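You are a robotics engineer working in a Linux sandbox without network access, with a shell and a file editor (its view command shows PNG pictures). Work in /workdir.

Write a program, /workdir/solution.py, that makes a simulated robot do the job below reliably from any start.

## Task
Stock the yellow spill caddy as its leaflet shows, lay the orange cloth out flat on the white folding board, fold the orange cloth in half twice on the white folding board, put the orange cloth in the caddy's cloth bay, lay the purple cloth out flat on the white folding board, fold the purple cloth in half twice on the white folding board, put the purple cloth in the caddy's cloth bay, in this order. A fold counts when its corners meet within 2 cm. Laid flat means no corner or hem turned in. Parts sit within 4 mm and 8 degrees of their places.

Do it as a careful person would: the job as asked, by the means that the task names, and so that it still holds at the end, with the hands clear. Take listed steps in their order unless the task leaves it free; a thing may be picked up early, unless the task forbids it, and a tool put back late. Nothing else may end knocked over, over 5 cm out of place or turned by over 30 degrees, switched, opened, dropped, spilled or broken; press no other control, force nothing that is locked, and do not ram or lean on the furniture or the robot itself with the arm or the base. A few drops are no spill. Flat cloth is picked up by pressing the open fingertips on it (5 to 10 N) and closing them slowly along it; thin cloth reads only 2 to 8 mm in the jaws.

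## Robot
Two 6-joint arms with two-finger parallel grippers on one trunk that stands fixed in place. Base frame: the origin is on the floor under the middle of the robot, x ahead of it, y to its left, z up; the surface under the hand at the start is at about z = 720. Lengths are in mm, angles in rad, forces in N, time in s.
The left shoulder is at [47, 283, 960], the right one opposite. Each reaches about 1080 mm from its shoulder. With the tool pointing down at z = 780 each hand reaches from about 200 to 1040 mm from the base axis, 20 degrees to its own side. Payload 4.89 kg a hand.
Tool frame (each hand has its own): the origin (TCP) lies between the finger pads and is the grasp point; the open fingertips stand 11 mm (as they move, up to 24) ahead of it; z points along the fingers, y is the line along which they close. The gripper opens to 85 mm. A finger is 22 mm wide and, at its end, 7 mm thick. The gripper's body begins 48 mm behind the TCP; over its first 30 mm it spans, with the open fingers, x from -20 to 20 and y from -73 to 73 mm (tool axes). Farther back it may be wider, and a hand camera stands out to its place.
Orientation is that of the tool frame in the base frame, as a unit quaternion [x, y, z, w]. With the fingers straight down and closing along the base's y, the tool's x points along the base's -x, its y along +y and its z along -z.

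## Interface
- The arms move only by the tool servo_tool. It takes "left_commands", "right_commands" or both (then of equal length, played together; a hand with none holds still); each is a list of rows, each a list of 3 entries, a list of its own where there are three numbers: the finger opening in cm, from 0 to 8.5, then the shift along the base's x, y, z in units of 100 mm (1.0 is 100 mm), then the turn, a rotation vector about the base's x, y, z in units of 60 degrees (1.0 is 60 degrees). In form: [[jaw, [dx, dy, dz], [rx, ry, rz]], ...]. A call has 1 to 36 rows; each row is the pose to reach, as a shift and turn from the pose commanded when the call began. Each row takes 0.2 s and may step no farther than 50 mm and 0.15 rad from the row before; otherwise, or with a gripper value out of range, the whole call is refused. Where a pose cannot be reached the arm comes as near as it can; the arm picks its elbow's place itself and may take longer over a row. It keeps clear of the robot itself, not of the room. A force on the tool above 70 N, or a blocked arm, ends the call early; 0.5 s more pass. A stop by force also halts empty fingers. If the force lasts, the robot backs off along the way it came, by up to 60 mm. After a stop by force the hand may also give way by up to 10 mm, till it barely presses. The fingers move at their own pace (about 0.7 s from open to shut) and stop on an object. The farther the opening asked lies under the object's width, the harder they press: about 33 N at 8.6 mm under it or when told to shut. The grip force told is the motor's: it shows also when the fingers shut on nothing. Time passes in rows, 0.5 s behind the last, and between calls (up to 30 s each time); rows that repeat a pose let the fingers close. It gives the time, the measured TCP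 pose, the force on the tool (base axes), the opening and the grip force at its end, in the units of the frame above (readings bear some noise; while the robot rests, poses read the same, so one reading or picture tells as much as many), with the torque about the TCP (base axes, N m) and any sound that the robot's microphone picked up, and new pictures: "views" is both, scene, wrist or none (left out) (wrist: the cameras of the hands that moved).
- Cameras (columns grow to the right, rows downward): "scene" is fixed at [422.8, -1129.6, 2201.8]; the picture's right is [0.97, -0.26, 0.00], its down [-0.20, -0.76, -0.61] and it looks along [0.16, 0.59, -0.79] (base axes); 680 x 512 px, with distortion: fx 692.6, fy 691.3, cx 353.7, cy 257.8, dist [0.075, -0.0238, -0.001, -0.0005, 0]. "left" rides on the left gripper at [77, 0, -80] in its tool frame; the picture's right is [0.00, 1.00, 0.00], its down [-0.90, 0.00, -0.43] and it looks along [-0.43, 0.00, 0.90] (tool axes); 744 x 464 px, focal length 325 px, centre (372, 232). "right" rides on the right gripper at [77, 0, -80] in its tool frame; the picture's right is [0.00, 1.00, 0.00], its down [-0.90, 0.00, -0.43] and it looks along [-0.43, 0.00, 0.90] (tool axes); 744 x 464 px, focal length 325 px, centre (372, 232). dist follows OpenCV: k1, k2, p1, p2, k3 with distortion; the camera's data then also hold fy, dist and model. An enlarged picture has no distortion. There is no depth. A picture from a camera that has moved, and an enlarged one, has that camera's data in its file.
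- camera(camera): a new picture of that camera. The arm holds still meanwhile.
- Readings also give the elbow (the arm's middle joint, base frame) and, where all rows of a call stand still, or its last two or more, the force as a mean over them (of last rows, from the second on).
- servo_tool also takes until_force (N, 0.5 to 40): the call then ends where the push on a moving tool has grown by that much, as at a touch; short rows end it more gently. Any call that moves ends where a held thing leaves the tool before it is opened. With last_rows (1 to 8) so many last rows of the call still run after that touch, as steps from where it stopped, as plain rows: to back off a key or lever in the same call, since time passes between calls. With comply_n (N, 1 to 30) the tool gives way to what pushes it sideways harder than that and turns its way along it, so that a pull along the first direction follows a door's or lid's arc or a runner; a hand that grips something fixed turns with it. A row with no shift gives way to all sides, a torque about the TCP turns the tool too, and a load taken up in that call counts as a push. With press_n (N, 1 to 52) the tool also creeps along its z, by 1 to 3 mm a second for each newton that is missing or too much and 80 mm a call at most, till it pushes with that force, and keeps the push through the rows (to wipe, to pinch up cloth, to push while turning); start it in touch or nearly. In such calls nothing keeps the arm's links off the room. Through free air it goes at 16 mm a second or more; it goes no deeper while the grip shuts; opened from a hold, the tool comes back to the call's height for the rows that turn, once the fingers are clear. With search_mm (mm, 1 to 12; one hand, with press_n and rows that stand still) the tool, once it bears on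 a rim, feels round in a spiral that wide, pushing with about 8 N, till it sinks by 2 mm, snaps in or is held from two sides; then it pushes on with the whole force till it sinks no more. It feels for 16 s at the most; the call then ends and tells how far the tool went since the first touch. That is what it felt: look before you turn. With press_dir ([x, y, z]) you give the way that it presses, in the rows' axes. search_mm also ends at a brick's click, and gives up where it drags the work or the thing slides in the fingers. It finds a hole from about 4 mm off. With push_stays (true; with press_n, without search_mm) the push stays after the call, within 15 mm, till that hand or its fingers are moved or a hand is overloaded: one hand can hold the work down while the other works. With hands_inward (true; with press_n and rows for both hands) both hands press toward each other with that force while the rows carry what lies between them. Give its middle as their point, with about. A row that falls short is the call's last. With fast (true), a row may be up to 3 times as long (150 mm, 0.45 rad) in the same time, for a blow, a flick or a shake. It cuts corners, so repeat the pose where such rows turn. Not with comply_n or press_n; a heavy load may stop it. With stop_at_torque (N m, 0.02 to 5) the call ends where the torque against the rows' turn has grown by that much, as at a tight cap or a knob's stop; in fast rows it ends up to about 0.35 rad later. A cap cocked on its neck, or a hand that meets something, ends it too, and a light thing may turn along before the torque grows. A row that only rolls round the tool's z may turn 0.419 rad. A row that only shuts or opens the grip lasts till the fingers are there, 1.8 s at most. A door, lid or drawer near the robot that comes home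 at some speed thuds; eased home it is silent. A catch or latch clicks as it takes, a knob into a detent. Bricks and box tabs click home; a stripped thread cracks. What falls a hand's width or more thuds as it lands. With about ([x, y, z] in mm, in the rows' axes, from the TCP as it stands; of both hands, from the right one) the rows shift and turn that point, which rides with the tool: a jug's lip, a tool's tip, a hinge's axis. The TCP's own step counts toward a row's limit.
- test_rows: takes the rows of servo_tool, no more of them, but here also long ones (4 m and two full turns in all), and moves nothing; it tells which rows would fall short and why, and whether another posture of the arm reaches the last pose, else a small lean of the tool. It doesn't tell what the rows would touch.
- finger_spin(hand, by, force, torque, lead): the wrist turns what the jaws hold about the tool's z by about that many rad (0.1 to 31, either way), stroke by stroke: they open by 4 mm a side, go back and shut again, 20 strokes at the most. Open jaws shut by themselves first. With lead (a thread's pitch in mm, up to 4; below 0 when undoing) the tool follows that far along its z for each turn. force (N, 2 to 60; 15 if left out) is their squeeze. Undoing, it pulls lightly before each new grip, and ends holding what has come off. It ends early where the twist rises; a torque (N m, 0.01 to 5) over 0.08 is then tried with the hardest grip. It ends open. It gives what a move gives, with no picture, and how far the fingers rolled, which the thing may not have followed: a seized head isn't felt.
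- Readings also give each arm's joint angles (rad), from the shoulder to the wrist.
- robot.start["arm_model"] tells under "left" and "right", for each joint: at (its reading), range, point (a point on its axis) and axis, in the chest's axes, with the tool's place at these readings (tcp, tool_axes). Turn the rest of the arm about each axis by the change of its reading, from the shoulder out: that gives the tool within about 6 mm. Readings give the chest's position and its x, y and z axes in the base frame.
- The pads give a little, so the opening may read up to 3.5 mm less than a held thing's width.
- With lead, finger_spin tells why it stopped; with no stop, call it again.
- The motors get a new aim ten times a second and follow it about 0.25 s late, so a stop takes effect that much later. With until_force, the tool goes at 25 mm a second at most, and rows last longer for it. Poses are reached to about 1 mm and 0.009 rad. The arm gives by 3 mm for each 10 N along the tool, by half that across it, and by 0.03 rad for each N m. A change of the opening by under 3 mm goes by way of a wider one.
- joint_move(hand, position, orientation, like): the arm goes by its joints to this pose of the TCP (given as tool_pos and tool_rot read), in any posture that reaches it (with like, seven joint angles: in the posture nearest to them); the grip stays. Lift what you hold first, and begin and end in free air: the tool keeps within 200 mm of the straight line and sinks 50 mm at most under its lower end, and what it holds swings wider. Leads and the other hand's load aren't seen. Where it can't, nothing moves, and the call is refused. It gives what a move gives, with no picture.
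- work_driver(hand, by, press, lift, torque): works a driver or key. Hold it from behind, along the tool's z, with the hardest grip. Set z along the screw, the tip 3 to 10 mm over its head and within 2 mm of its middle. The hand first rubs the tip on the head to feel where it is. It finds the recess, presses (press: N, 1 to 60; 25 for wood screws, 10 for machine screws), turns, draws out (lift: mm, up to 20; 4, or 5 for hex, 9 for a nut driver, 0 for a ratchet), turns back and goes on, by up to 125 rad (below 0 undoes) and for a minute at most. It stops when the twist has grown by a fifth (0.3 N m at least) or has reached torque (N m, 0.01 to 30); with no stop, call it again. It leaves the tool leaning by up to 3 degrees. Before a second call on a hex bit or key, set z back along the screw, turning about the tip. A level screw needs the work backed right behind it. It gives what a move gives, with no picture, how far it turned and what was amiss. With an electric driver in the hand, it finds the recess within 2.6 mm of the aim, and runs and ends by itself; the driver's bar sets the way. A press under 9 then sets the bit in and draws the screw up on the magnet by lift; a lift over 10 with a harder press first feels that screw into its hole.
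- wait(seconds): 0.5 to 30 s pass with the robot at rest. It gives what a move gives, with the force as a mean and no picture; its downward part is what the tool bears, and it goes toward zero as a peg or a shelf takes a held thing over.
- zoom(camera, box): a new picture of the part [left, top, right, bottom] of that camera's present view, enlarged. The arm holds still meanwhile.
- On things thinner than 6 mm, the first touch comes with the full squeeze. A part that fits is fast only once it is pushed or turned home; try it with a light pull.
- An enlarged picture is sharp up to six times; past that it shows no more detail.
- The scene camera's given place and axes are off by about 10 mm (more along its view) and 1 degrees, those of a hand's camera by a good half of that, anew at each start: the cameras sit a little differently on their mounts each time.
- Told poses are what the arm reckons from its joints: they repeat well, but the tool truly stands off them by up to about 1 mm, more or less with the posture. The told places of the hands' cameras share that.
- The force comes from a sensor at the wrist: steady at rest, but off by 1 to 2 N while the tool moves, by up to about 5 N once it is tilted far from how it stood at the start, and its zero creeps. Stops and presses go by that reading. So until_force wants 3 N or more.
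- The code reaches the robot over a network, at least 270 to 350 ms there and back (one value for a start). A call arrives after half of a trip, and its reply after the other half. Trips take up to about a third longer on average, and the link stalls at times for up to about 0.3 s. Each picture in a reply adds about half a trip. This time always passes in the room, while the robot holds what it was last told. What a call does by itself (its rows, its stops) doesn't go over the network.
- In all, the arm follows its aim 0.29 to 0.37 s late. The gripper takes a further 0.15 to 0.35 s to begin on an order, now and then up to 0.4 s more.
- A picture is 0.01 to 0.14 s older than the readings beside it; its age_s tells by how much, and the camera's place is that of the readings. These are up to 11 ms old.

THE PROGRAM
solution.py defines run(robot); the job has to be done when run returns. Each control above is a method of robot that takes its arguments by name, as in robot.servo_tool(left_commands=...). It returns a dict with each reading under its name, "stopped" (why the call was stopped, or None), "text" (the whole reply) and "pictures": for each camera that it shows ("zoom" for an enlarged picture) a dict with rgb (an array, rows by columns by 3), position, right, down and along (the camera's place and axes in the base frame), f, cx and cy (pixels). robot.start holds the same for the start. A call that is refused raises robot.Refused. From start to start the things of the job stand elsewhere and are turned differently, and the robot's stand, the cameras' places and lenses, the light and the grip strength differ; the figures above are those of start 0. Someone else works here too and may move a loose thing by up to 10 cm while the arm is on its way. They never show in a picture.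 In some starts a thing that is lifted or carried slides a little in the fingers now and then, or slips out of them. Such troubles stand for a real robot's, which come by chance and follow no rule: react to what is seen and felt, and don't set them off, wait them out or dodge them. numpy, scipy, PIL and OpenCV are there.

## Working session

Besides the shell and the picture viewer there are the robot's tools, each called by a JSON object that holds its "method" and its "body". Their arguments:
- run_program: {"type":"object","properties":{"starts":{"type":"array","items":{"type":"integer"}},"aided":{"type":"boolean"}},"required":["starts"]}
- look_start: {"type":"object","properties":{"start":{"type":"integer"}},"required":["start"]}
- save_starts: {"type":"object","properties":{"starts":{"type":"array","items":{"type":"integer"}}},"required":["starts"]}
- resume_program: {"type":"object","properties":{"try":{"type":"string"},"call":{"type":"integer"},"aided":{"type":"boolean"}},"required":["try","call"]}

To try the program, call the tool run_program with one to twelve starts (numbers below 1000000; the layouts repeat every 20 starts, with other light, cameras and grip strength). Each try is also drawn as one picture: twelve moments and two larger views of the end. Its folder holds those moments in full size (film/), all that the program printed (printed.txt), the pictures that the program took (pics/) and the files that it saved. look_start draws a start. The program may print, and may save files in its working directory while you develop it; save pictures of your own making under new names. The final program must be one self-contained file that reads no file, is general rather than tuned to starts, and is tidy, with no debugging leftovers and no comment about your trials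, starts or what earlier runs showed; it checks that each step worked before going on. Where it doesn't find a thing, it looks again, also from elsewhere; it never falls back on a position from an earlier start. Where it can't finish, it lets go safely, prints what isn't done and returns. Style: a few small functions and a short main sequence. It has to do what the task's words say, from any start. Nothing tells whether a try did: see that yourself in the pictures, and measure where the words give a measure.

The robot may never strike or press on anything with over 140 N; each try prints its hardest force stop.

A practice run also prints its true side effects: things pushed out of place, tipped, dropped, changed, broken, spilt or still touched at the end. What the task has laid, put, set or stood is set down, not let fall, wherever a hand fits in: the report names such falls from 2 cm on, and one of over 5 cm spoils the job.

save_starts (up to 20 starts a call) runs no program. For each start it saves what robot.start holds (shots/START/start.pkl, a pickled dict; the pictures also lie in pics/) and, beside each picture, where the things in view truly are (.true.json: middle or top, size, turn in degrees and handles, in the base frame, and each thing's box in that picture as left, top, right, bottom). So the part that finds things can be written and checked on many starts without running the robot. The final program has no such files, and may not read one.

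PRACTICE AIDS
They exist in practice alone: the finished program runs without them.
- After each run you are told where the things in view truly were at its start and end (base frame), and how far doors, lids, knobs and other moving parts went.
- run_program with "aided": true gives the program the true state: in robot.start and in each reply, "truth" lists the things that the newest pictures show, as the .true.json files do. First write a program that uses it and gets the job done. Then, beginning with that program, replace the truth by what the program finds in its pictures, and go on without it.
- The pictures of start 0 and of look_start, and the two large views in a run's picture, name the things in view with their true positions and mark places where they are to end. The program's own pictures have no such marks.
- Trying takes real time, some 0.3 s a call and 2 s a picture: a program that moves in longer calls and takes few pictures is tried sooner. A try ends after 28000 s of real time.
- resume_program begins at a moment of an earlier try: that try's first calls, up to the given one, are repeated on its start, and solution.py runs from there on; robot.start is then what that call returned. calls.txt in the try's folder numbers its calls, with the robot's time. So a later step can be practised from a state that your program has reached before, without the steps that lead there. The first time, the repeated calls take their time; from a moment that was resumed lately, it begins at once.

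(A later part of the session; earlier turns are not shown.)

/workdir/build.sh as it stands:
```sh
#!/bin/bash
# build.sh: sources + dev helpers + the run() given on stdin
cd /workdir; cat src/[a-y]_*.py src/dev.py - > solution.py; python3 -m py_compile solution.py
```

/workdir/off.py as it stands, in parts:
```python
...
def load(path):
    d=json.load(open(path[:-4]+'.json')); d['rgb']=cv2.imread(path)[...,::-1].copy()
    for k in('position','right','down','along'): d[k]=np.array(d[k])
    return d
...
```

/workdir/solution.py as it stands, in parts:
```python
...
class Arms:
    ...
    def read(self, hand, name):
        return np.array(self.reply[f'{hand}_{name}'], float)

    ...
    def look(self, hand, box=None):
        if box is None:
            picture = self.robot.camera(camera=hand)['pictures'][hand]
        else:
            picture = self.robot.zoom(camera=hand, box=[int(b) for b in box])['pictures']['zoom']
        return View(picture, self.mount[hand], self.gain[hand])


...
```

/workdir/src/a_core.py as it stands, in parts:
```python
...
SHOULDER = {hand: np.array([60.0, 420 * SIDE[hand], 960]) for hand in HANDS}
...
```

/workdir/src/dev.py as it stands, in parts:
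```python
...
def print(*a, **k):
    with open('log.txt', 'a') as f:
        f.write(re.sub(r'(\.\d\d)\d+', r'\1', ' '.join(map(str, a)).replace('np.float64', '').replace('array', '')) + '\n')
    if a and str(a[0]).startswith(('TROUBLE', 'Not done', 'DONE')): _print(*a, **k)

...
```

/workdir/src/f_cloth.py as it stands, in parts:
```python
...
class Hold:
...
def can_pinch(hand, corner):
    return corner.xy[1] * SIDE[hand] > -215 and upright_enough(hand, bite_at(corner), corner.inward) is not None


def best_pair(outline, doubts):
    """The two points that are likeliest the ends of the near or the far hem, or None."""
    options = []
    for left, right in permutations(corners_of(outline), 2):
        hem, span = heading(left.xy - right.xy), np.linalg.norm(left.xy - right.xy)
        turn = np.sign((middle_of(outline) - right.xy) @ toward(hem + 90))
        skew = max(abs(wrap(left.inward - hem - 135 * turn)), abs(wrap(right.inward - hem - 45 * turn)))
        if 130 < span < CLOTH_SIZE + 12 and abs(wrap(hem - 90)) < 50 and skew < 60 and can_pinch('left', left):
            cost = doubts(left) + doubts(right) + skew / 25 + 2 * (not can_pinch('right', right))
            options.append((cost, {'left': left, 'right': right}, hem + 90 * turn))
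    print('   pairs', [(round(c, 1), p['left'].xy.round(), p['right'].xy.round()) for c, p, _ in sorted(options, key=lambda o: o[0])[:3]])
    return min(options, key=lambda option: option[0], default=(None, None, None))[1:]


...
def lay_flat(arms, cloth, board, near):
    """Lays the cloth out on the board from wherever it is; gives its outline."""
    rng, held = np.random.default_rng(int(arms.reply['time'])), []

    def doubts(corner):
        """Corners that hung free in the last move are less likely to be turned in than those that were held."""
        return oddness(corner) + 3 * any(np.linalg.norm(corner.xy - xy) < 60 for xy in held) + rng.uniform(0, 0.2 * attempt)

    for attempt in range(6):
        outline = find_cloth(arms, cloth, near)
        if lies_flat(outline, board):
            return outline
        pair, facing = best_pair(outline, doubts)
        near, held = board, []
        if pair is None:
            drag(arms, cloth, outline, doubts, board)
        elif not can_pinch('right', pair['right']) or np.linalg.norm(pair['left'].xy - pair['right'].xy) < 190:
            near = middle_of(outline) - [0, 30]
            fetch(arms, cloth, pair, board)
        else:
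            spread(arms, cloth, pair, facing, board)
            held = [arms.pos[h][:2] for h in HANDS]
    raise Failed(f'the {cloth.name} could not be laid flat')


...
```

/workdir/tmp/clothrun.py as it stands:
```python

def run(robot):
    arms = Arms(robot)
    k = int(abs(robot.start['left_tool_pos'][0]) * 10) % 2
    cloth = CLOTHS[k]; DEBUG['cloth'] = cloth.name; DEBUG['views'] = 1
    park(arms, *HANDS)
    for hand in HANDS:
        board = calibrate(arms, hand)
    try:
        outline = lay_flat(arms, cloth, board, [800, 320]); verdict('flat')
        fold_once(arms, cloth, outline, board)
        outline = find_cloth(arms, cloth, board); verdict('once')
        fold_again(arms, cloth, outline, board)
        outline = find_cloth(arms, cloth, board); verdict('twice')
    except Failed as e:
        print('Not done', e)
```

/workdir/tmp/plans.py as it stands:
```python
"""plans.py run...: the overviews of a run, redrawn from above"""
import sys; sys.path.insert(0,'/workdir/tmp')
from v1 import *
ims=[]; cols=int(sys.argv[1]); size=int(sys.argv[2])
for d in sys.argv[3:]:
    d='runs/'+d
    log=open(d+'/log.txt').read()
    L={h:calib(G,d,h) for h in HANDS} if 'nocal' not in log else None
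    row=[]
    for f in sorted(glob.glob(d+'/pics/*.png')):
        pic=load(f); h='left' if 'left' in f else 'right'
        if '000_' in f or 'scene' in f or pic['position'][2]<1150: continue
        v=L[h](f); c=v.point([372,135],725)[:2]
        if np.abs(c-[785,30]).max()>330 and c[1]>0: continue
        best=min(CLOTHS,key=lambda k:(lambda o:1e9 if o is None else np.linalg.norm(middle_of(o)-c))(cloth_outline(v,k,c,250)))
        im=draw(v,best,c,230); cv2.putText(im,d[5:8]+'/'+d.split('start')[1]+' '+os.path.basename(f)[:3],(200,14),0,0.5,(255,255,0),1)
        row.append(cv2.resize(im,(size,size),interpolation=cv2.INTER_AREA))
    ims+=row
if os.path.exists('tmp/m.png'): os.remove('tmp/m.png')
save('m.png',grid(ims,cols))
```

{"method": "run_program", "body": {"starts": [0,1,4,6], "aided": true}}

```text
start 0: the program crashed; ended at 6 s after 3 calls; force stops 0; side effects: none; picture: runs/042_start0/film.png
truly, at the start (base frame, mm): spill caddy middle [798.0, -406.0, 735.0], turned -102.0 degrees; granule shaker middle [936.0, -196.0, 772.0], turned -97.0 degrees; degreaser bottle middle [741.0, -199.0, 767.0], turned -84.0 degrees; glove tube middle [620.0, -204.0, 762.0], turned -105.0 degrees; waste bag tube middle [879.0, -211.0, 762.0], turned -90.0 degrees; test strip tube middle [834.0, -180.0, 755.0], turned -93.0 degrees; bag tie tube middle [692.0, -209.0, 757.0], turned -108.0 degrees; orange cloth middle [704.0, 321.0, 736.0], its own corners [[745.0, 402.0, 721.0], [621.0, 398.0, 721.0], [648.0, 230.0, 724.0], [787.0, 245.0, 747.0]], 34% lying open; white folding board top [785.0, 30.0, 723.0], turned -90.0 degrees; caddy's cloth bay top [805.0, -376.0, 724.0], turned -102.0 degrees; purple cloth middle [919.0, 318.0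, 733.0], its own corners [[958.0, 425.0, 732.0], [866.0, 414.0, 721.0], [864.0, 229.0, 721.0], [1009.0, 255.0, 721.0]], 34% lying open
truly, at the end (base frame, mm): spill caddy middle [798.0, -406.0, 735.0], turned -102.0 degrees; granule shaker middle [936.0, -196.0, 772.0], turned -97.0 degrees; degreaser bottle middle [741.0, -199.0, 767.0], turned -84.0 degrees; glove tube middle [620.0, -204.0, 762.0], turned -105.0 degrees; waste bag tube middle [879.0, -211.0, 762.0], turned -90.0 degrees; test strip tube middle [834.0, -180.0, 755.0], turned -93.0 degrees; bag tie tube middle [692.0, -209.0, 757.0], turned -108.0 degrees; orange cloth middle [704.0, 321.0, 736.0], its own corners [[745.0, 402.0, 721.0], [621.0, 398.0, 721.0], [648.0, 230.0, 724.0], [787.0, 245.0, 747.0]], 34% lying open; white folding board top [785.0, 30.0, 723.0], turned -90.0 degrees; caddy's cloth bay top [805.0, -376.0, 724.0], turned -102.0 degrees; purple cloth middle [919.0, 318.0, 733.0], its own corners [[958.0, 425.0, 732.0], [866.0, 414.0, 721.0], [864.0, 229.0, 721.0], [1009.0, 255.0, 721.0]], 34% lying open; spill kit leaflet middle [1116.0, -14.0, 853.0], turned -81.0 degrees
Traceback (most recent call last):
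  File "solution.py", line 1221, in run
    board = calibrate(arms, hand)
  File "solution.py", line 309, in calibrate
    views = [look_at(arms, hand, at(spot, TABLE_Z), 390, -15 * side, -10)]
             ~~~~~~~^^^^^^^^^^^^^^^^^^^^^^^^^^^^^^^^^^^^^^^^^^^^^^^^^^^^^
  File "solution.py", line 243, in look_at
    return arms.look(hand)
           ~~~~~~~~~^^^^^^
  File "solution.py", line 1205, in _peek
    print('      true', c.astype(int).tolist(), 'open', t['lies_open'], 'top', t['top_z'], 'd', d.round().astype(int))
    ~~~~~^^^^^^^^^^^^^^^^^^^^^^^^^^^^^^^^^^^^^^^^^^^^^^^^^^^^^^^^^^^^^^^^^^^^^^^^^^^^^^^^^^^^^^^^^^^^^^^^^^^^^^^^^^^^^
  File "solution.py", line 1193, in print
    f.write(re.sub(r'(\.\d\d)\d+', r'\1', ' '.join(map(str, a)).replace('np.float64', '').replace('array', '')) + '\n')
            ^^
NameError: name 're' is not defined. Did you forget to import 're'?

start 1: the program crashed; ended at 6 s after 3 calls; force stops 0; side effects: none; picture: runs/042_start1/film.png
truly, at the start (base frame, mm): spill caddy middle [842.0, -416.0, 735.0], turned -93.0 degrees; granule shaker middle [929.0, -235.0, 772.0], turned -104.0 degrees; degreaser bottle middle [765.0, -204.0, 767.0], turned -98.0 degrees; glove tube middle [621.0, -204.0, 762.0], turned -89.0 degrees; waste bag tube middle [819.0, -241.0, 762.0], turned -72.0 degrees; test strip tube middle [871.0, -215.0, 755.0], turned -110.0 degrees; bag tie tube middle [671.0, -207.0, 757.0], turned -89.0 degrees; orange cloth middle [704.0, 321.0, 736.0], its own corners [[745.0, 402.0, 721.0], [621.0, 398.0, 721.0], [648.0, 230.0, 724.0], [787.0, 245.0, 747.0]], 34% lying open; white folding board top [785.0, 30.0, 723.0], turned -90.0 degrees; caddy's cloth bay top [844.0, -385.0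, 724.0], turned -93.0 degrees; purple cloth middle [919.0, 318.0, 733.0], its own corners [[958.0, 425.0, 732.0], [866.0, 414.0, 721.0], [864.0, 229.0, 721.0], [1009.0, 255.0, 721.0]], 34% lying open
truly, at the end (base frame, mm): spill caddy middle [842.0, -416.0, 735.0], turned -93.0 degrees; granule shaker middle [929.0, -235.0, 772.0], turned -104.0 degrees; degreaser bottle middle [765.0, -204.0, 767.0], turned -98.0 degrees; glove tube middle [621.0, -204.0, 762.0], turned -89.0 degrees; waste bag tube middle [819.0, -241.0, 762.0], turned -72.0 degrees; test strip tube middle [871.0, -215.0, 755.0], turned -110.0 degrees; bag tie tube middle [671.0, -207.0, 757.0], turned -89.0 degrees; orange cloth middle [704.0, 321.0, 736.0], its own corners [[745.0, 402.0, 721.0], [621.0, 398.0, 721.0], [648.0, 230.0, 724.0], [787.0, 245.0, 747.0]], 34% lying open; white folding board top [785.0, 30.0, 723.0], turned -90.0 degrees; caddy's cloth bay top [844.0, -385.0, 724.0], turned -93.0 degrees; purple cloth middle [919.0, 318.0, 733.0], its own corners [[958.0, 425.0, 732.0], [866.0, 414.0, 721.0], [864.0, 229.0, 721.0], [1009.0, 255.0, 721.0]], 34% lying open; spill kit leaflet middle [1084.0, -15.0, 853.0], turned -89.0 degrees
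Traceback (most recent call last):
  File "solution.py", line 1221, in run
    board = calibrate(arms, hand)
  File "solution.py", line 309, in calibrate
    views = [look_at(arms, hand, at(spot, TABLE_Z), 390, -15 * side, -10)]
             ~~~~~~~^^^^^^^^^^^^^^^^^^^^^^^^^^^^^^^^^^^^^^^^^^^^^^^^^^^^^
  File "solution.py", line 243, in look_at
    return arms.look(hand)
           ~~~~~~~~~^^^^^^
  File "solution.py", line 1205, in _peek
    print('      true', c.astype(int).tolist(), 'open', t['lies_open'], 'top', t['top_z'], 'd', d.round().astype(int))
    ~~~~~^^^^^^^^^^^^^^^^^^^^^^^^^^^^^^^^^^^^^^^^^^^^^^^^^^^^^^^^^^^^^^^^^^^^^^^^^^^^^^^^^^^^^^^^^^^^^^^^^^^^^^^^^^^^^
  File "solution.py", line 1193, in print
    f.write(re.sub(r'(\.\d\d)\d+', r'\1', ' '.join(map(str, a)).replace('np.float64', '').replace('array', '')) + '\n')
            ^^
NameError: name 're' is not defined. Did you forget to import 're'?

start 4: the program crashed; ended at 6 s after 3 calls; force stops 0; side effects: none; picture: runs/042_start4/film.png
truly, at the start (base frame, mm): spill caddy middle [891.0, -396.0, 735.0], turned -88.0 degrees; granule shaker middle [985.0, -197.0, 772.0], turned -106.0 degrees; degreaser bottle middle [763.0, -212.0, 767.0], turned -121.0 degrees; glove tube middle [670.0, -272.0, 762.0], turned -103.0 degrees; waste bag tube middle [910.0, -229.0, 762.0], turned -82.0 degrees; test strip tube middle [853.0, -223.0, 755.0], turned -81.0 degrees; bag tie tube middle [653.0, -219.0, 757.0], turned -106.0 degrees; orange cloth middle [704.0, 321.0, 736.0], its own corners [[745.0, 402.0, 721.0], [621.0, 398.0, 721.0], [648.0, 230.0, 724.0], [787.0, 245.0, 747.0]], 34% lying open; white folding board top [785.0, 30.0, 723.0], turned -90.0 degrees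; caddy's cloth bay top [890.0, -365.0, 724.0], turned -88.0 degrees; purple cloth middle [919.0, 318.0, 733.0], its own corners [[958.0, 425.0, 732.0], [866.0, 414.0, 721.0], [864.0, 229.0, 721.0], [1009.0, 255.0, 721.0]], 34% lying open
truly, at the end (base frame, mm): spill caddy middle [891.0, -396.0, 735.0], turned -88.0 degrees; granule shaker middle [985.0, -197.0, 772.0], turned -106.0 degrees; degreaser bottle middle [763.0, -212.0, 767.0], turned -121.0 degrees; glove tube middle [670.0, -272.0, 762.0], turned -103.0 degrees; waste bag tube middle [910.0, -229.0, 762.0], turned -82.0 degrees; test strip tube middle [853.0, -223.0, 755.0], turned -81.0 degrees; bag tie tube middle [653.0, -219.0, 757.0], turned -106.0 degrees; orange cloth middle [704.0, 321.0, 736.0], its own corners [[745.0, 402.0, 721.0], [621.0, 398.0, 721.0], [648.0, 230.0, 724.0], [787.0, 245.0, 747.0]], 34% lying open; white folding board top [785.0, 30.0, 723.0], turned -90.0 degrees; caddy's cloth bay top [890.0, -365.0, 724.0], turned -88.0 degrees; purple cloth middle [919.0, 318.0, 733.0], its own corners [[958.0, 425.0, 732.0], [866.0, 414.0, 721.0], [864.0, 229.0, 721.0], [1009.0, 255.0, 721.0]], 34% lying open; spill kit leaflet middle [1146.0, -38.0, 853.0], turned -91.0 degrees
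Traceback (most recent call last):
  File "solution.py", line 1221, in run
    board = calibrate(arms, hand)
  File "solution.py", line 309, in calibrate
    views = [look_at(arms, hand, at(spot, TABLE_Z), 390, -15 * side, -10)]
             ~~~~~~~^^^^^^^^^^^^^^^^^^^^^^^^^^^^^^^^^^^^^^^^^^^^^^^^^^^^^
  File "solution.py", line 243, in look_at
    return arms.look(hand)
           ~~~~~~~~~^^^^^^
  File "solution.py", line 1205, in _peek
    print('      true', c.astype(int).tolist(), 'open', t['lies_open'], 'top', t['top_z'], 'd', d.round().astype(int))
    ~~~~~^^^^^^^^^^^^^^^^^^^^^^^^^^^^^^^^^^^^^^^^^^^^^^^^^^^^^^^^^^^^^^^^^^^^^^^^^^^^^^^^^^^^^^^^^^^^^^^^^^^^^^^^^^^^^
  File "solution.py", line 1193, in print
    f.write(re.sub(r'(\.\d\d)\d+', r'\1', ' '.join(map(str, a)).replace('np.float64', '').replace('array', '')) + '\n')
            ^^
NameError: name 're' is not defined. Did you forget to import 're'?

start 6: the program crashed; ended at 8 s after 3 calls; force stops 0; side effects: none; picture: runs/042_start6/film.png
truly, at the start (base frame, mm): spill caddy middle [855.0, -402.0, 735.0], turned -98.0 degrees; granule shaker middle [958.0, -213.0, 772.0], turned -74.0 degrees; degreaser bottle middle [762.0, -207.0, 767.0], turned -107.0 degrees; glove tube middle [650.0, -187.0, 762.0], turned -90.0 degrees; waste bag tube middle [876.0, -213.0, 762.0], turned -100.0 degrees; test strip tube middle [829.0, -184.0, 755.0], turned -91.0 degrees; bag tie tube middle [695.0, -186.0, 757.0], turned -88.0 degrees; orange cloth middle [704.0, 321.0, 736.0], its own corners [[745.0, 402.0, 721.0], [621.0, 398.0, 721.0], [648.0, 230.0, 724.0], [787.0, 245.0, 747.0]], 34% lying open; white folding board top [785.0, 30.0, 723.0], turned -90.0 degrees; caddy's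 cloth bay top [859.0, -371.0, 724.0], turned -98.0 degrees; purple cloth middle [919.0, 318.0, 733.0], its own corners [[958.0, 425.0, 732.0], [866.0, 414.0, 721.0], [864.0, 229.0, 721.0], [1009.0, 255.0, 721.0]], 34% lying open
truly, at the end (base frame, mm): spill caddy middle [855.0, -402.0, 735.0], turned -98.0 degrees; granule shaker middle [958.0, -213.0, 772.0], turned -74.0 degrees; degreaser bottle middle [762.0, -207.0, 767.0], turned -107.0 degrees; glove tube middle [650.0, -187.0, 762.0], turned -90.0 degrees; waste bag tube middle [876.0, -213.0, 762.0], turned -100.0 degrees; bag tie tube middle [695.0, -186.0, 757.0], turned -88.0 degrees; orange cloth middle [704.0, 321.0, 736.0], its own corners [[745.0, 402.0, 721.0], [621.0, 398.0, 721.0], [648.0, 230.0, 724.0], [787.0, 245.0, 747.0]], 34% lying open; white folding board top [785.0, 30.0, 723.0], turned -90.0 degrees; caddy's cloth bay top [859.0, -371.0, 724.0], turned -98.0 degrees; purple cloth middle [919.0, 318.0, 733.0], its own corners [[958.0, 425.0, 732.0], [866.0, 414.0, 721.0], [864.0, 229.0, 721.0], [1009.0, 255.0, 721.0]], 34% lying open; spill kit leaflet middle [1135.0, 20.0, 853.0], turned -93.0 degrees
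Traceback (most recent call last):
  File "solution.py", line 1221, in run
    board = calibrate(arms, hand)
  File "solution.py", line 309, in calibrate
    views = [look_at(arms, hand, at(spot, TABLE_Z), 390, -15 * side, -10)]
             ~~~~~~~^^^^^^^^^^^^^^^^^^^^^^^^^^^^^^^^^^^^^^^^^^^^^^^^^^^^^
  File "solution.py", line 243, in look_at
    return arms.look(hand)
           ~~~~~~~~~^^^^^^
  File "solution.py", line 1205, in _peek
    print('      true', c.astype(int).tolist(), 'open', t['lies_open'], 'top', t['top_z'], 'd', d.round().astype(int))
    ~~~~~^^^^^^^^^^^^^^^^^^^^^^^^^^^^^^^^^^^^^^^^^^^^^^^^^^^^^^^^^^^^^^^^^^^^^^^^^^^^^^^^^^^^^^^^^^^^^^^^^^^^^^^^^^^^^
  File "solution.py", line 1193, in print
    f.write(re.sub(r'(\.\d\d)\d+', r'\1', ' '.join(map(str, a)).replace('np.float64', '').replace('array', '')) + '\n')
            ^^
NameError: name 're' is not defined. Did you forget to import 're'?
```

```bash
cd /workdir && grep -n "^DEBUG" src/*.py; sed -i '1i import re' src/dev.py; cat > smoke.py <<'EOF'
"""Runs solution.py on a kinematic mock with a scripted cloth, to catch Python errors and bad rows."""
import os, sys, pickle, builtins, dis, types, numpy as np, cv2
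from scipy.spatial.transform import Rotation as Rot
os.chdir('/workdir/tmp'); open('log.txt','w').close()
G={}; code=compile(open('/workdir/solution.py').read(),'solution.py','exec'); exec(code,G)
def names(c):
    for i in dis.get_instructions(c):
        if i.opname in('LOAD_GLOBAL',) and i.argval not in G and not hasattr(builtins,i.argval): print('UNDEFINED',i.argval,c.co_name)
    for k in c.co_consts:
        if isinstance(k,types.CodeType): names(k)
names(code)
class Mock:
    class Refused(Exception): pass
    def __init__(s):
        s.start=pickle.load(open('/workdir/shots/4/start.pkl','rb')); s.r={k:v for k,v in s.start.items() if k not in('pictures','truth')}; s.r['stopped']=None; s.r['text']=''; s.rows=0
    def servo_tool(s,**k):
        for h in('left','right'):
            C=k.get(h+'_commands')
            if not C: continue
            p0=np.array(s.r[h+'_tool_pos']); R0=Rot.from_quat(s.r[h+'_tool_rot']); p,R=p0,R0; assert len(C)<=36
            for j,d,w in C:
                q,Q=p0+np.array(d)*100,Rot.from_rotvec(np.array(w)*np.pi/3)*R0
                assert np.linalg.norm(q-p)<=50 and (Q*R.inv()).magnitude()<=0.15 and 0<=j<=8.5,(h,q,p,(Q*R.inv()).magnitude(),j)
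                st,roll=G['posture'](h,q,Q)
                if st>803 or abs(roll)>171: s.warn.add((h,sys._getframe(3).f_code.co_name,sys._getframe(4).f_code.co_name,'stretch' if st>803 else 'roll',tuple(np.int32(q//50*50).tolist())))
                p,R=q,Q
            s.r.update({h+'_tool_pos':p.tolist(),h+'_tool_rot':R.as_quat().tolist(),h+'_grip_width':max(2.4,j*10),h+'_finger_force':30*(j==0)})
        s.r['time']+=0.2*len(C or k['left_commands'])+0.9
        return dict(s.r)
    warn=set()
    def camera(s,camera,box=None):
        R=Rot.from_quat(s.r[camera+'_tool_rot']); pic=dict(s.start['pictures'][camera])
        pic.update(position=np.array(s.r[camera+'_tool_pos'])+R.apply([77,0,-80]),right=R.apply([0,1,0]),down=R.apply([-.903,0,-.43]),along=R.apply([-.43,0,.903]))
        return {'pictures':{camera:pic,'zoom':pic}}
    zoom=camera
def ring(P):
    P=np.array(P,float); return np.vstack([np.linspace(a,b,int(np.linalg.norm(b-a)),endpoint=False) for a,b in zip(P,np.roll(P,-1,0))])
def rect(c,a,b,yaw=0):
    u,v=G['toward'](yaw),G['toward'](yaw+90); return ring([np.array(c)+i*a/2*u+j*b/2*v for i,j in((-1,-1),(1,-1),(1,1),(-1,1))])
exec(open('/workdir/tmp/script.py').read())
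m=Mock(); G['run'](m); print('smoke ok',round(m.r['time']),sorted(m.warn))
EOF
cat > tmp/script.py <<'EOF'
seq=[ring([(864,229),(1009,255),(958,425),(866,414)]),ring([(760,170),(1009,255),(958,425),(866,414)]),rect((770,30),260,250),rect((800,-400),140,140),rect((785,30),280,280),rect((785,30),140,280,-50),rect((757,0),140,140),rect((757,0),140,140),rect((757,0),140,140)]
G['find_cloth']=lambda arms,*a: (G['look_down'](arms,'left',[785,30],480),seq.pop(0))[1]
G['calibrate']=lambda *a: np.array([785.,30])
def cu(arms,hand,cloth,xy,within):
    arms.look(hand); return G['Corner'](np.array(xy),G['heading'](arms.rot[hand].apply([-1,0,0])),90,1)
G['corner_under']=cu
EOF
./build.sh < tmp/clothrun.py; python3 smoke.py; grep -v "moved\|press\|rubbed" tmp/log.txt | cut -c1-200
```

```text
src/c_parts.py:208:DEBUG = {}
smoke ok 208 [('left', 'go', 'fold_once', 'stretch', (850, 50, 850)), ('left', 'pinch_corners', 'fetch', 'stretch', (950, 200, 900)), ('left', 'pinch_corners', 'fetch', 'stretch', (950, 250, 850)), ('left', 'pinch_corners', 'fetch', 'stretch', (950, 250, 900)), ('right', 'go', 'trail', 'stretch', (650, 100, 1100)), ('right', 'go', 'trail', 'stretch', (700, 50, 1050)), ('right', 'go', 'trail', 'stretch', (700, 50, 1100)), ('right', 'go', 'trail', 'stretch', (750, 0, 1050)), ('right', 'pinch_corners', 'spread', 'stretch', (850, -100, 850))]
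   flat? 0.27 [147.3 177.5  92.7 185. ] 0.0 [(79, (0.0)), (83, (0.0)), (100, (0.0)), (97, (0.0))]
   pairs [((3.0), ([958., 425.]), ([1009.,  255.])), ((3.1), ([866., 414.]), ([864., 229.])), ((4.7), ([866., 414.]), ([1009.,  255.]))]
   pinched t=20.4 l [981 272 757] F[0 0 0] w2.4 g30; 
   flat? 0.43 [263.1 177.5  92.7 266. ] 0.0 [(48, (0.0)), (92, (0.0)), (100, (0.0)), (120, (0.0))]
   pairs [((3.5), ([958., 425.]), ([1009.,  255.])), ((4.6), ([866., 414.]), ([760., 170.])), ((5.9), ([866., 414.]), ([1009.,  255.]))]
   pinched t=49.6 l [980 270 757] F[0 0 0] w2.4 g30; 
   flat? 0.82 [260. 250. 260. 250.] 0.0 [(90, (0.0)), (90, (0.0)), (90, (0.0)), (90, (0.0))]
   pairs [((0.9), ([900., 155.]), ([900., -95.])), ((1.2), ([640., 155.]), ([640., -95.]))]
   pinched t=78.6 l [879 122 755] F[0 0 0] w2.4 g30; r [879 -62 755] F[0 0 0] w2.4 g30; 
   flat? 0.25 [140. 140. 140. 140.] 0.0 [(90, (0.0)), (90, (0.0)), (90, (0.0)), (90, (0.0))]
   pairs []
   drag right Corner(xy=([ 870., -470.]), inward=(135.0), angle=(90.0), blunt=(0.0))
   pinched t=120.3 r [ 849 -449  755] F[0 0 0] w2.4 g30; 
   flat? 1.0 [280. 280. 280. 280.] 0.0 [(90, (0.0)), (90, (0.0)), (90, (0.0)), (90, (0.0))]
   pinched t=155.2 l [666 136 755] F[0 0 0] w2.4 g30; r [666 -76 755] F[0 0 0] w2.4 g30; 
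   pinched t=190.8 l [750  72 756] F[0 0 0] w2.4 g30; r [820 -12 756] F[0 0 0] w2.4 g30; 
```

```bash
cd /workdir && python3 - <<'EOF'
s=open('src/f_cloth.py').read()
s=s.replace("cost = doubts(left) + doubts(right) + skew / 25 + 2 * (not can_pinch('right', right))","cost = doubts(left) + doubts(right) + skew / 25 + max(0, np.linalg.norm(right.xy - SHOULDER['right'][:2]) - 920) / 50")
s=s.replace("for attempt in range(6):","for attempt in range(5):")
open('src/f_cloth.py','w').write(s)
EOF
./build.sh < tmp/clothrun.py; python3 smoke.py | cut -c1-20
```

```text
smoke ok 210 [('left
```

{"method": "run_program", "body": {"starts": [0,1,4,6], "aided": true}}

```text
start 0: the program ran to its end; ended at 286 s after 150 calls; force stops 0; side effects: none; picture: runs/043_start0/film.png
truly, at the start (base frame, mm): spill caddy middle [798.0, -406.0, 735.0], turned -102.0 degrees; granule shaker middle [936.0, -196.0, 772.0], turned -97.0 degrees; degreaser bottle middle [741.0, -199.0, 767.0], turned -84.0 degrees; glove tube middle [620.0, -204.0, 762.0], turned -105.0 degrees; waste bag tube middle [879.0, -211.0, 762.0], turned -90.0 degrees; test strip tube middle [834.0, -180.0, 755.0], turned -93.0 degrees; bag tie tube middle [692.0, -209.0, 757.0], turned -108.0 degrees; orange cloth middle [704.0, 321.0, 736.0], its own corners [[745.0, 402.0, 721.0], [621.0, 398.0, 721.0], [648.0, 230.0, 724.0], [787.0, 245.0, 747.0]], 34% lying open; white folding board top [785.0, 30.0, 723.0], turned -90.0 degrees; caddy's cloth bay top [805.0, -376.0, 724.0], turned -102.0 degrees; purple cloth middle [919.0, 318.0, 733.0], its own corners [[958.0, 425.0, 732.0], [866.0, 414.0, 721.0], [864.0, 229.0, 721.0], [1009.0, 255.0, 721.0]], 34% lying open
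truly, at the end (base frame, mm): spill caddy middle [798.0, -406.0, 735.0], turned -102.0 degrees; granule shaker middle [936.0, -196.0, 772.0], turned -97.0 degrees; degreaser bottle middle [741.0, -199.0, 767.0], turned -84.0 degrees; glove tube middle [620.0, -204.0, 762.0], turned -105.0 degrees; waste bag tube middle [879.0, -211.0, 762.0], turned -90.0 degrees; test strip tube middle [834.0, -180.0, 755.0], turned -93.0 degrees; bag tie tube middle [692.0, -209.0, 757.0], turned -108.0 degrees; orange cloth middle [794.0, 22.0, 726.0], its own corners [[928.0, 171.0, 733.0], [655.0, 155.0, 725.0], [674.0, -120.0, 730.0], [937.0, -103.0, 726.0]], 96% lying open; caddy's cloth bay top [805.0, -376.0, 724.0], turned -102.0 degrees; purple cloth middle [919.0, 318.0, 733.0], its own corners [[958.0, 425.0, 732.0], [866.0, 414.0, 721.0], [864.0, 229.0, 721.0], [1009.0, 255.0, 721.0]], 34% lying open; spill kit leaflet middle [1116.0, -14.0, 853.0], turned -81.0 degrees
Not done the orange cloth could not be laid flat

start 1: the program ran to its end; ended at 171 s after 86 calls; force stops 0; side effects: sk orange is still touched; picture: runs/043_start1/film.png
truly, at the start (base frame, mm): spill caddy middle [842.0, -416.0, 735.0], turned -93.0 degrees; granule shaker middle [929.0, -235.0, 772.0], turned -104.0 degrees; degreaser bottle middle [765.0, -204.0, 767.0], turned -98.0 degrees; glove tube middle [621.0, -204.0, 762.0], turned -89.0 degrees; waste bag tube middle [819.0, -241.0, 762.0], turned -72.0 degrees; test strip tube middle [871.0, -215.0, 755.0], turned -110.0 degrees; bag tie tube middle [671.0, -207.0, 757.0], turned -89.0 degrees; orange cloth middle [704.0, 321.0, 736.0], its own corners [[745.0, 402.0, 721.0], [621.0, 398.0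, 721.0], [648.0, 230.0, 724.0], [787.0, 245.0, 747.0]], 34% lying open; white folding board top [785.0, 30.0, 723.0], turned -90.0 degrees; caddy's cloth bay top [844.0, -385.0, 724.0], turned -93.0 degrees; purple cloth middle [919.0, 318.0, 733.0], its own corners [[958.0, 425.0, 732.0], [866.0, 414.0, 721.0], [864.0, 229.0, 721.0], [1009.0, 255.0, 721.0]], 34% lying open
truly, at the end (base frame, mm): spill caddy middle [842.0, -416.0, 735.0], turned -93.0 degrees; granule shaker middle [929.0, -235.0, 772.0], turned -104.0 degrees; degreaser bottle middle [765.0, -204.0, 767.0], turned -98.0 degrees; glove tube middle [621.0, -204.0, 762.0], turned -89.0 degrees; waste bag tube middle [819.0, -241.0, 762.0], turned -72.0 degrees; test strip tube middle [871.0, -215.0, 755.0], turned -110.0 degrees; bag tie tube middle [671.0, -207.0, 757.0], turned -89.0 degrees; orange cloth middle [669.0, 99.0, 881.0], its own corners [[712.0, 132.0, 1059.0], [635.0, 112.0, 819.0], [690.0, 102.0, 727.0], [639.0, 149.0, 821.0]], 11% lying open; white folding board top [785.0, 30.0, 723.0], turned -90.0 degrees; caddy's cloth bay top [844.0, -385.0, 724.0], turned -93.0 degrees; purple cloth middle [919.0, 318.0, 733.0], its own corners [[958.0, 425.0, 732.0], [866.0, 414.0, 721.0], [864.0, 229.0, 721.0], [1009.0, 255.0, 721.0]], 34% lying open
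Not done the cloth is not in the fingers

start 4: the program ran to its end; ended at 187 s after 96 calls; force stops 0; side effects: none; picture: runs/043_start4/film.png
truly, at the start (base frame, mm): spill caddy middle [891.0, -396.0, 735.0], turned -88.0 degrees; granule shaker middle [985.0, -197.0, 772.0], turned -106.0 degrees; degreaser bottle middle [763.0, -212.0, 767.0], turned -121.0 degrees; glove tube middle [670.0, -272.0, 762.0], turned -103.0 degrees; waste bag tube middle [910.0, -229.0, 762.0], turned -82.0 degrees; test strip tube middle [853.0, -223.0, 755.0], turned -81.0 degrees; bag tie tube middle [653.0, -219.0, 757.0], turned -106.0 degrees; orange cloth middle [704.0, 321.0, 736.0], its own corners [[745.0, 402.0, 721.0], [621.0, 398.0, 721.0], [648.0, 230.0, 724.0], [787.0, 245.0, 747.0]], 34% lying open; white folding board top [785.0, 30.0, 723.0], turned -90.0 degrees; caddy's cloth bay top [890.0, -365.0, 724.0], turned -88.0 degrees; purple cloth middle [919.0, 318.0, 733.0], its own corners [[958.0, 425.0, 732.0], [866.0, 414.0, 721.0], [864.0, 229.0, 721.0], [1009.0, 255.0, 721.0]], 34% lying open
truly, at the end (base frame, mm): spill caddy middle [891.0, -396.0, 735.0], turned -88.0 degrees; granule shaker middle [985.0, -197.0, 772.0], turned -106.0 degrees; degreaser bottle middle [763.0, -212.0, 767.0], turned -121.0 degrees; glove tube middle [670.0, -272.0, 762.0], turned -103.0 degrees; waste bag tube middle [910.0, -229.0, 762.0], turned -82.0 degrees; test strip tube middle [853.0, -223.0, 755.0], turned -81.0 degrees; bag tie tube middle [653.0, -219.0, 757.0], turned -106.0 degrees; orange cloth middle [698.0, 307.0, 736.0], its own corners [[799.0, 335.0, 721.0], [619.0, 398.0, 721.0], [628.0, 232.0, 723.0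], [751.0, 210.0, 750.0]], 35% lying open; white folding board top [785.0, 30.0, 723.0], turned -90.0 degrees; caddy's cloth bay top [890.0, -365.0, 724.0], turned -88.0 degrees; purple cloth middle [698.0, 34.0, 731.0], its own corners [[750.0, 113.0, 724.0], [705.0, 47.0, 726.0], [637.0, -65.0, 724.0], [759.0, 9.0, 730.0]], 54% lying open; spill kit leaflet middle [1146.0, -38.0, 853.0], turned -91.0 degrees
Not done a corner of the purple cloth is not where it should be

start 6: the program ran to its end; ended at 312 s after 153 calls; force stops 0; side effects: none; picture: runs/043_start6/film.png
truly, at the start (base frame, mm): spill caddy middle [855.0, -402.0, 735.0], turned -98.0 degrees; granule shaker middle [958.0, -213.0, 772.0], turned -74.0 degrees; degreaser bottle middle [762.0, -207.0, 767.0], turned -107.0 degrees; glove tube middle [650.0, -187.0, 762.0], turned -90.0 degrees; waste bag tube middle [876.0, -213.0, 762.0], turned -100.0 degrees; test strip tube middle [829.0, -184.0, 755.0], turned -91.0 degrees; bag tie tube middle [695.0, -186.0, 757.0], turned -88.0 degrees; orange cloth middle [704.0, 321.0, 736.0], its own corners [[745.0, 402.0, 721.0], [621.0, 398.0, 721.0], [648.0, 230.0, 724.0], [787.0, 245.0, 747.0]], 34% lying open; white folding board top [785.0, 30.0, 723.0], turned -90.0 degrees; caddy's cloth bay top [859.0, -371.0, 724.0], turned -98.0 degrees; purple cloth middle [919.0, 318.0, 733.0], its own corners [[958.0, 425.0, 732.0], [866.0, 414.0, 721.0], [864.0, 229.0, 721.0], [1009.0, 255.0, 721.0]], 34% lying open
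truly, at the end (base frame, mm): spill caddy middle [855.0, -402.0, 735.0], turned -98.0 degrees; granule shaker middle [958.0, -213.0, 772.0], turned -74.0 degrees; degreaser bottle middle [762.0, -207.0, 767.0], turned -107.0 degrees; glove tube middle [650.0, -187.0, 762.0], turned -90.0 degrees; waste bag tube middle [876.0, -213.0, 762.0], turned -100.0 degrees; test strip tube middle [829.0, -184.0, 755.0], turned -91.0 degrees; bag tie tube middle [695.0, -186.0, 757.0], turned -88.0 degrees; orange cloth middle [704.0, 315.0, 736.0], its own corners [[821.0, 385.0, 721.0], [621.0, 398.0, 721.0], [641.0, 230.0, 723.0], [764.0, 226.0, 758.0]], 38% lying open; caddy's cloth bay top [859.0, -371.0, 724.0], turned -98.0 degrees; purple cloth middle [745.0, 33.0, 727.0], its own corners [[875.0, 179.0, 740.0], [616.0, 166.0, 728.0], [622.0, -107.0, 733.0], [836.0, -76.0, 724.0]], 92% lying open
Not done the purple cloth could not be laid flat
```

```bash
cd /workdir; sed -i "s/or pic\['position'\]\[2\]<1150: continue/or pic['position'][2]<1150 or abs(pic['right'][1])<0.999: continue/" tmp/plans.py; python3 tmp/plans.py 7 250 043_start0 043_start1 043_start4 043_start6; grep -v "press\|close look" runs/043_start0/log.txt | cut -c1-170 | head -48;  grep -v "press\|close look" runs/043_start1/log.txt | cut -c1-170 | tail -9
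```

```text
      true [[745, 402, 721], [621, 398, 721], [648, 230, 724], [787, 245, 747]] open 0.34 top 778.0 d [124 197 165 170 227 142]
   flat? 0.30 [137.2 165.3 127.  165.9] 27.4 [(94, (0.7)), (64, (4.9)), (66, (7.7)), (81, (2.1))]
   pairs [((2.3), ([622., 398.]), ([649., 234.])), ((5.1), ([709., 405.]), ([649., 234.])), ((6.4), ([622., 398.]), ([786., 238.]))]
   rubbed t=70.1 l [658 258 747] F[0 0 7] w7.3 g6; 
   pinched t=73.5 l [658 258 748] F[0 0 0] w4.3 g33; 
   moved t=75.9 l [656 171 774] F[ 1  0 -1] w4.3 g33; 
      true [[769, 393, 732], [564, 377, 718], [655, 140, 764], [763, 144, 724]] open 0.59 top 772.0 d [206 279 249 258 306 115]
   moved t=78.0 l [655 171 754] F[ 0 -1  1] w4.3 g33; 
      true [[771, 393, 731], [564, 378, 718], [654, 141, 745], [763, 140, 724]] open 0.6 top 765.0 d [208 278 253 255 310 111]
   rubbed t=88.3 l [656 171 749] F[0 0 4] w42.4 g0; 
      true [[774, 393, 730], [564, 378, 718], [664, 134, 730], [767, 141, 724]] open 0.61 top 765.0 d [211 281 252 264 312 103]
   flat? 0.56 [100.3 244.4 215.7 260.6] 27.7 [(96, (0.4)), (87, (2.0)), (55, (7.5)), (79, (3.8))]
   pairs [((3.4), ([563., 380.]), ([663., 140.])), ((6.4), ([778., 387.]), ([764., 143.])), ((7.0), ([778., 387.]), ([663., 140.]))]
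   rubbed t=107.7 l [591 354 745] F[-1  2 10] w1.9 g33; r [661 177 750] F[ 1 -2  8] w5.1 g20; 
   pinched t=109.3 l [591 353 746] F[0 0 0] w1.9 g33; r [660 177 752] F[ 1 -1  0] w5.1 g21; 
   moved t=113.5 l [ 687  124 1067] F[0 0 0] w1.9 g33; r [ 682  -65 1067] F[0 0 0] w5.1 g21; 
      true [[735, 73, 808], [665, 136, 1050], [659, -83, 1053], [664, -109, 963]] open 0.24 top 1065.0 d [260 300 249 219 260  94]
      true [[734, 72, 808], [665, 136, 1050], [659, -83, 1053], [664, -109, 964]] open 0.24 top 1065.0 d [260 299 249 219 260  93]
   moved t=117.7 l [ 687  144 1067] F[ 0 -2  0] w1.9 g33; r [ 683  -84 1067] F[0 2 0] w5.1 g21; stopped in row 11 (left hand): the force on the tool changed by as much as
      true [[719, 66, 809], [665, 156, 1050], [661, -102, 1045], [656, -115, 959]] open 0.19 top 1065.0 d [263 295 243 258 286  87]
      true [[721, 66, 809], [665, 156, 1050], [661, -101, 1045], [658, -117, 958]] open 0.19 top 1065.0 d [263 295 244 257 288  89]
   moved t=124.1 l [726 142 798] F[0 0 0] w1.9 g33; r [722 -82 797] F[0 0 1] w4.9 g20; 
      true [[937, 68, 724], [704, 154, 780], [701, -100, 775], [753, -130, 724]] open 0.56 top 796.0 d [255 294 270 254 294  79]
      true [[937, 68, 724], [705, 154, 780], [701, -100, 775], [753, -130, 724]] open 0.56 top 796.0 d [254 294 270 254 293  79]
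   moved t=127.6 l [653 142 754] F[ 0  0 -1] w1.9 g33; r [648 -82 754] F[-1  0  1] w4.9 g20; 
      true [[881, 89, 724], [627, 154, 743], [621, -100, 738], [729, -149, 724]] open 0.68 top 751.0 d [263 322 282 254 320 119]
   rubbed t=133.3 l [652 149 750] F[ 0 -1  2] w42.4 g0; r [648 -90 752] F[0 0 4] w42.4 g0; 
      true [[890, 94, 724], [633, 178, 728], [613, -94, 734], [754, -151, 724]] open 0.78 top 749.0 d [270 335 280 273 351 152]
   flat? 0.71 [146.9 276.9 262.8 270.1] 14.8 [(87, (2.0)), (86, (2.3)), (80, (1.5)), (83, (0.4))]
   pairs [((2.1), ([886.,  93.]), ([ 751., -149.])), ((7.6), ([637., 178.]), ([615., -91.]))]
   rubbed t=159.4 l [856  71 748] F[2 1 8] w2.4 g33; r [ 751 -113  749] F[-1 -3  9] w1.9 g33; 
   pinched t=160.9 l [856  71 748] F[0 0 2] w2.4 g32; r [ 750 -112  749] F[0 0 1] w1.9 g33; 
   moved t=164.2 l [ 686  136 1066] F[ 0 -1  0] w2.4 g33; r [ 684  -76 1067] F[ 1 -1  0] w1.9 g33; 
      true [[710, 155, 1058], [644, 144, 823], [670, -103, 825], [705, -97, 1054]] open 0.18 top 1059.0 d [244 350 252 248 339 232]
      true [[710, 155, 1058], [641, 164, 827], [664, -101, 824], [705, -96, 1054]] open 0.2 top 1058.0 d [241 350 251 266 351 234]
   moved t=166.9 l [ 685  140 1066] F[ 0 -3  0] w2.4 g33; r [ 683  -80 1067] F[0 2 0] w1.9 g32; stopped in row 5 (left hand): the force on the tool changed by as much as 
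      true [[709, 159, 1058], [648, 164, 825], [662, -101, 823], [704, -101, 1053]] open 0.17 top 1058.0 d [241 354 260 265 354 234]
      true [[709, 159, 1058], [641, 160, 825], [662, -102, 823], [704, -101, 1054]] open 0.17 top 1058.0 d [243 354 260 263 353 235]
   moved t=174.4 l [842 138 784] F[ 0 -1  0] w2.4 g33; r [840 -78 783] F[0 0 0] w1.9 g33; 
      true [[866, 158, 780], [608, 163, 726], [615, -116, 727], [863, -99, 774]] open 0.86 top 780.0 d [264 375 257 279 369 253]
   moved t=177.6 l [899 138 754] F[ 0 -1  1] w2.4 g32; r [896 -78 754] F[0 0 1] w1.9 g33; 
      true [[923, 158, 752], [666, 163, 726], [672, -116, 729], [920, -99, 747]] open 0.86 top 752.0 d [258 372 257 279 366 249]
   rubbed t=183.5 l [899 145 751] F[ 0 -1  3] w41.6 g0; r [897 -85 752] F[0 0 4] w42.1 g0; 
      true [[931, 169, 736], [662, 162, 726], [667, -114, 730], [932, -105, 725]] open 0.96 top 736.0 d [269 387 274 276 380 265]
   flat? 0.88 [257.6 273.7 268.3 276.3] 15.0 [(82, (0.7)), (77, (2.1)), (44, (2.6)), (82, (1.1))]
   pairs [((1.9), ([664., 163.]), ([ 669., -113.])), ((10.2), ([933., 169.]), ([ 926., -104.]))]
   rubbed t=208.9 l [684 126 748] F[0 2 7] w1.9 g33; r [689 -78 749] F[ 0 -3  9] w2.4 g33; 
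   pinched t=210.5 l [682 126 749] F[0 0 0] w1.9 g33; r [688 -77 750] F[ 0 -1  0] w2.4 g32; 
   rubbed t=162.1 l [856  69 748] F[-1  1  9] w2.5 g30; r [780 -62 749] F[-2  0  8] w1.1 g30; 
   pinched t=163.7 l [856  69 749] F[0 0 1] w2.5 g30; r [779 -62 750] F[0 1 1] w1.1 g30; 
   moved t=166.8 l [ 690  106 1066] F[0 0 0] w2.5 g29; r [ 680  -46 1066] F[-1  1 -1] w0.8 g29; 
      true [[711, 125, 1059], [637, 111, 823], [632, -32, 807], [729, -63, 955]] open 0.15 top 1059.0 d [248 307 216 144 237 180]
      true [[711, 125, 1059], [645, 122, 824], [605, -37, 815], [730, -53, 953]] open 0.14 top 1059.0 d [244 311 208 164 233 187]
   moved t=169.4 l [ 691  112 1066] F[ 0  0 -1] w2.5 g30; r [ 680  -53 1066] F[0 0 0] w0.0 g20; stopped in row 5 (right hand): the held thing left the tool; the commanded
      true [[712, 132, 1059], [637, 64, 818], [684, 114, 724], [631, 116, 817]] open 0.12 top 1059.0 d [261 337 256 116  52 107]
      true [[712, 132, 1059], [637, 108, 819], [685, 99, 724], [631, 125, 818]] open 0.1 top 1059.0 d [253 338 254 107  18 111]
Not done the cloth is not in the fingers
```

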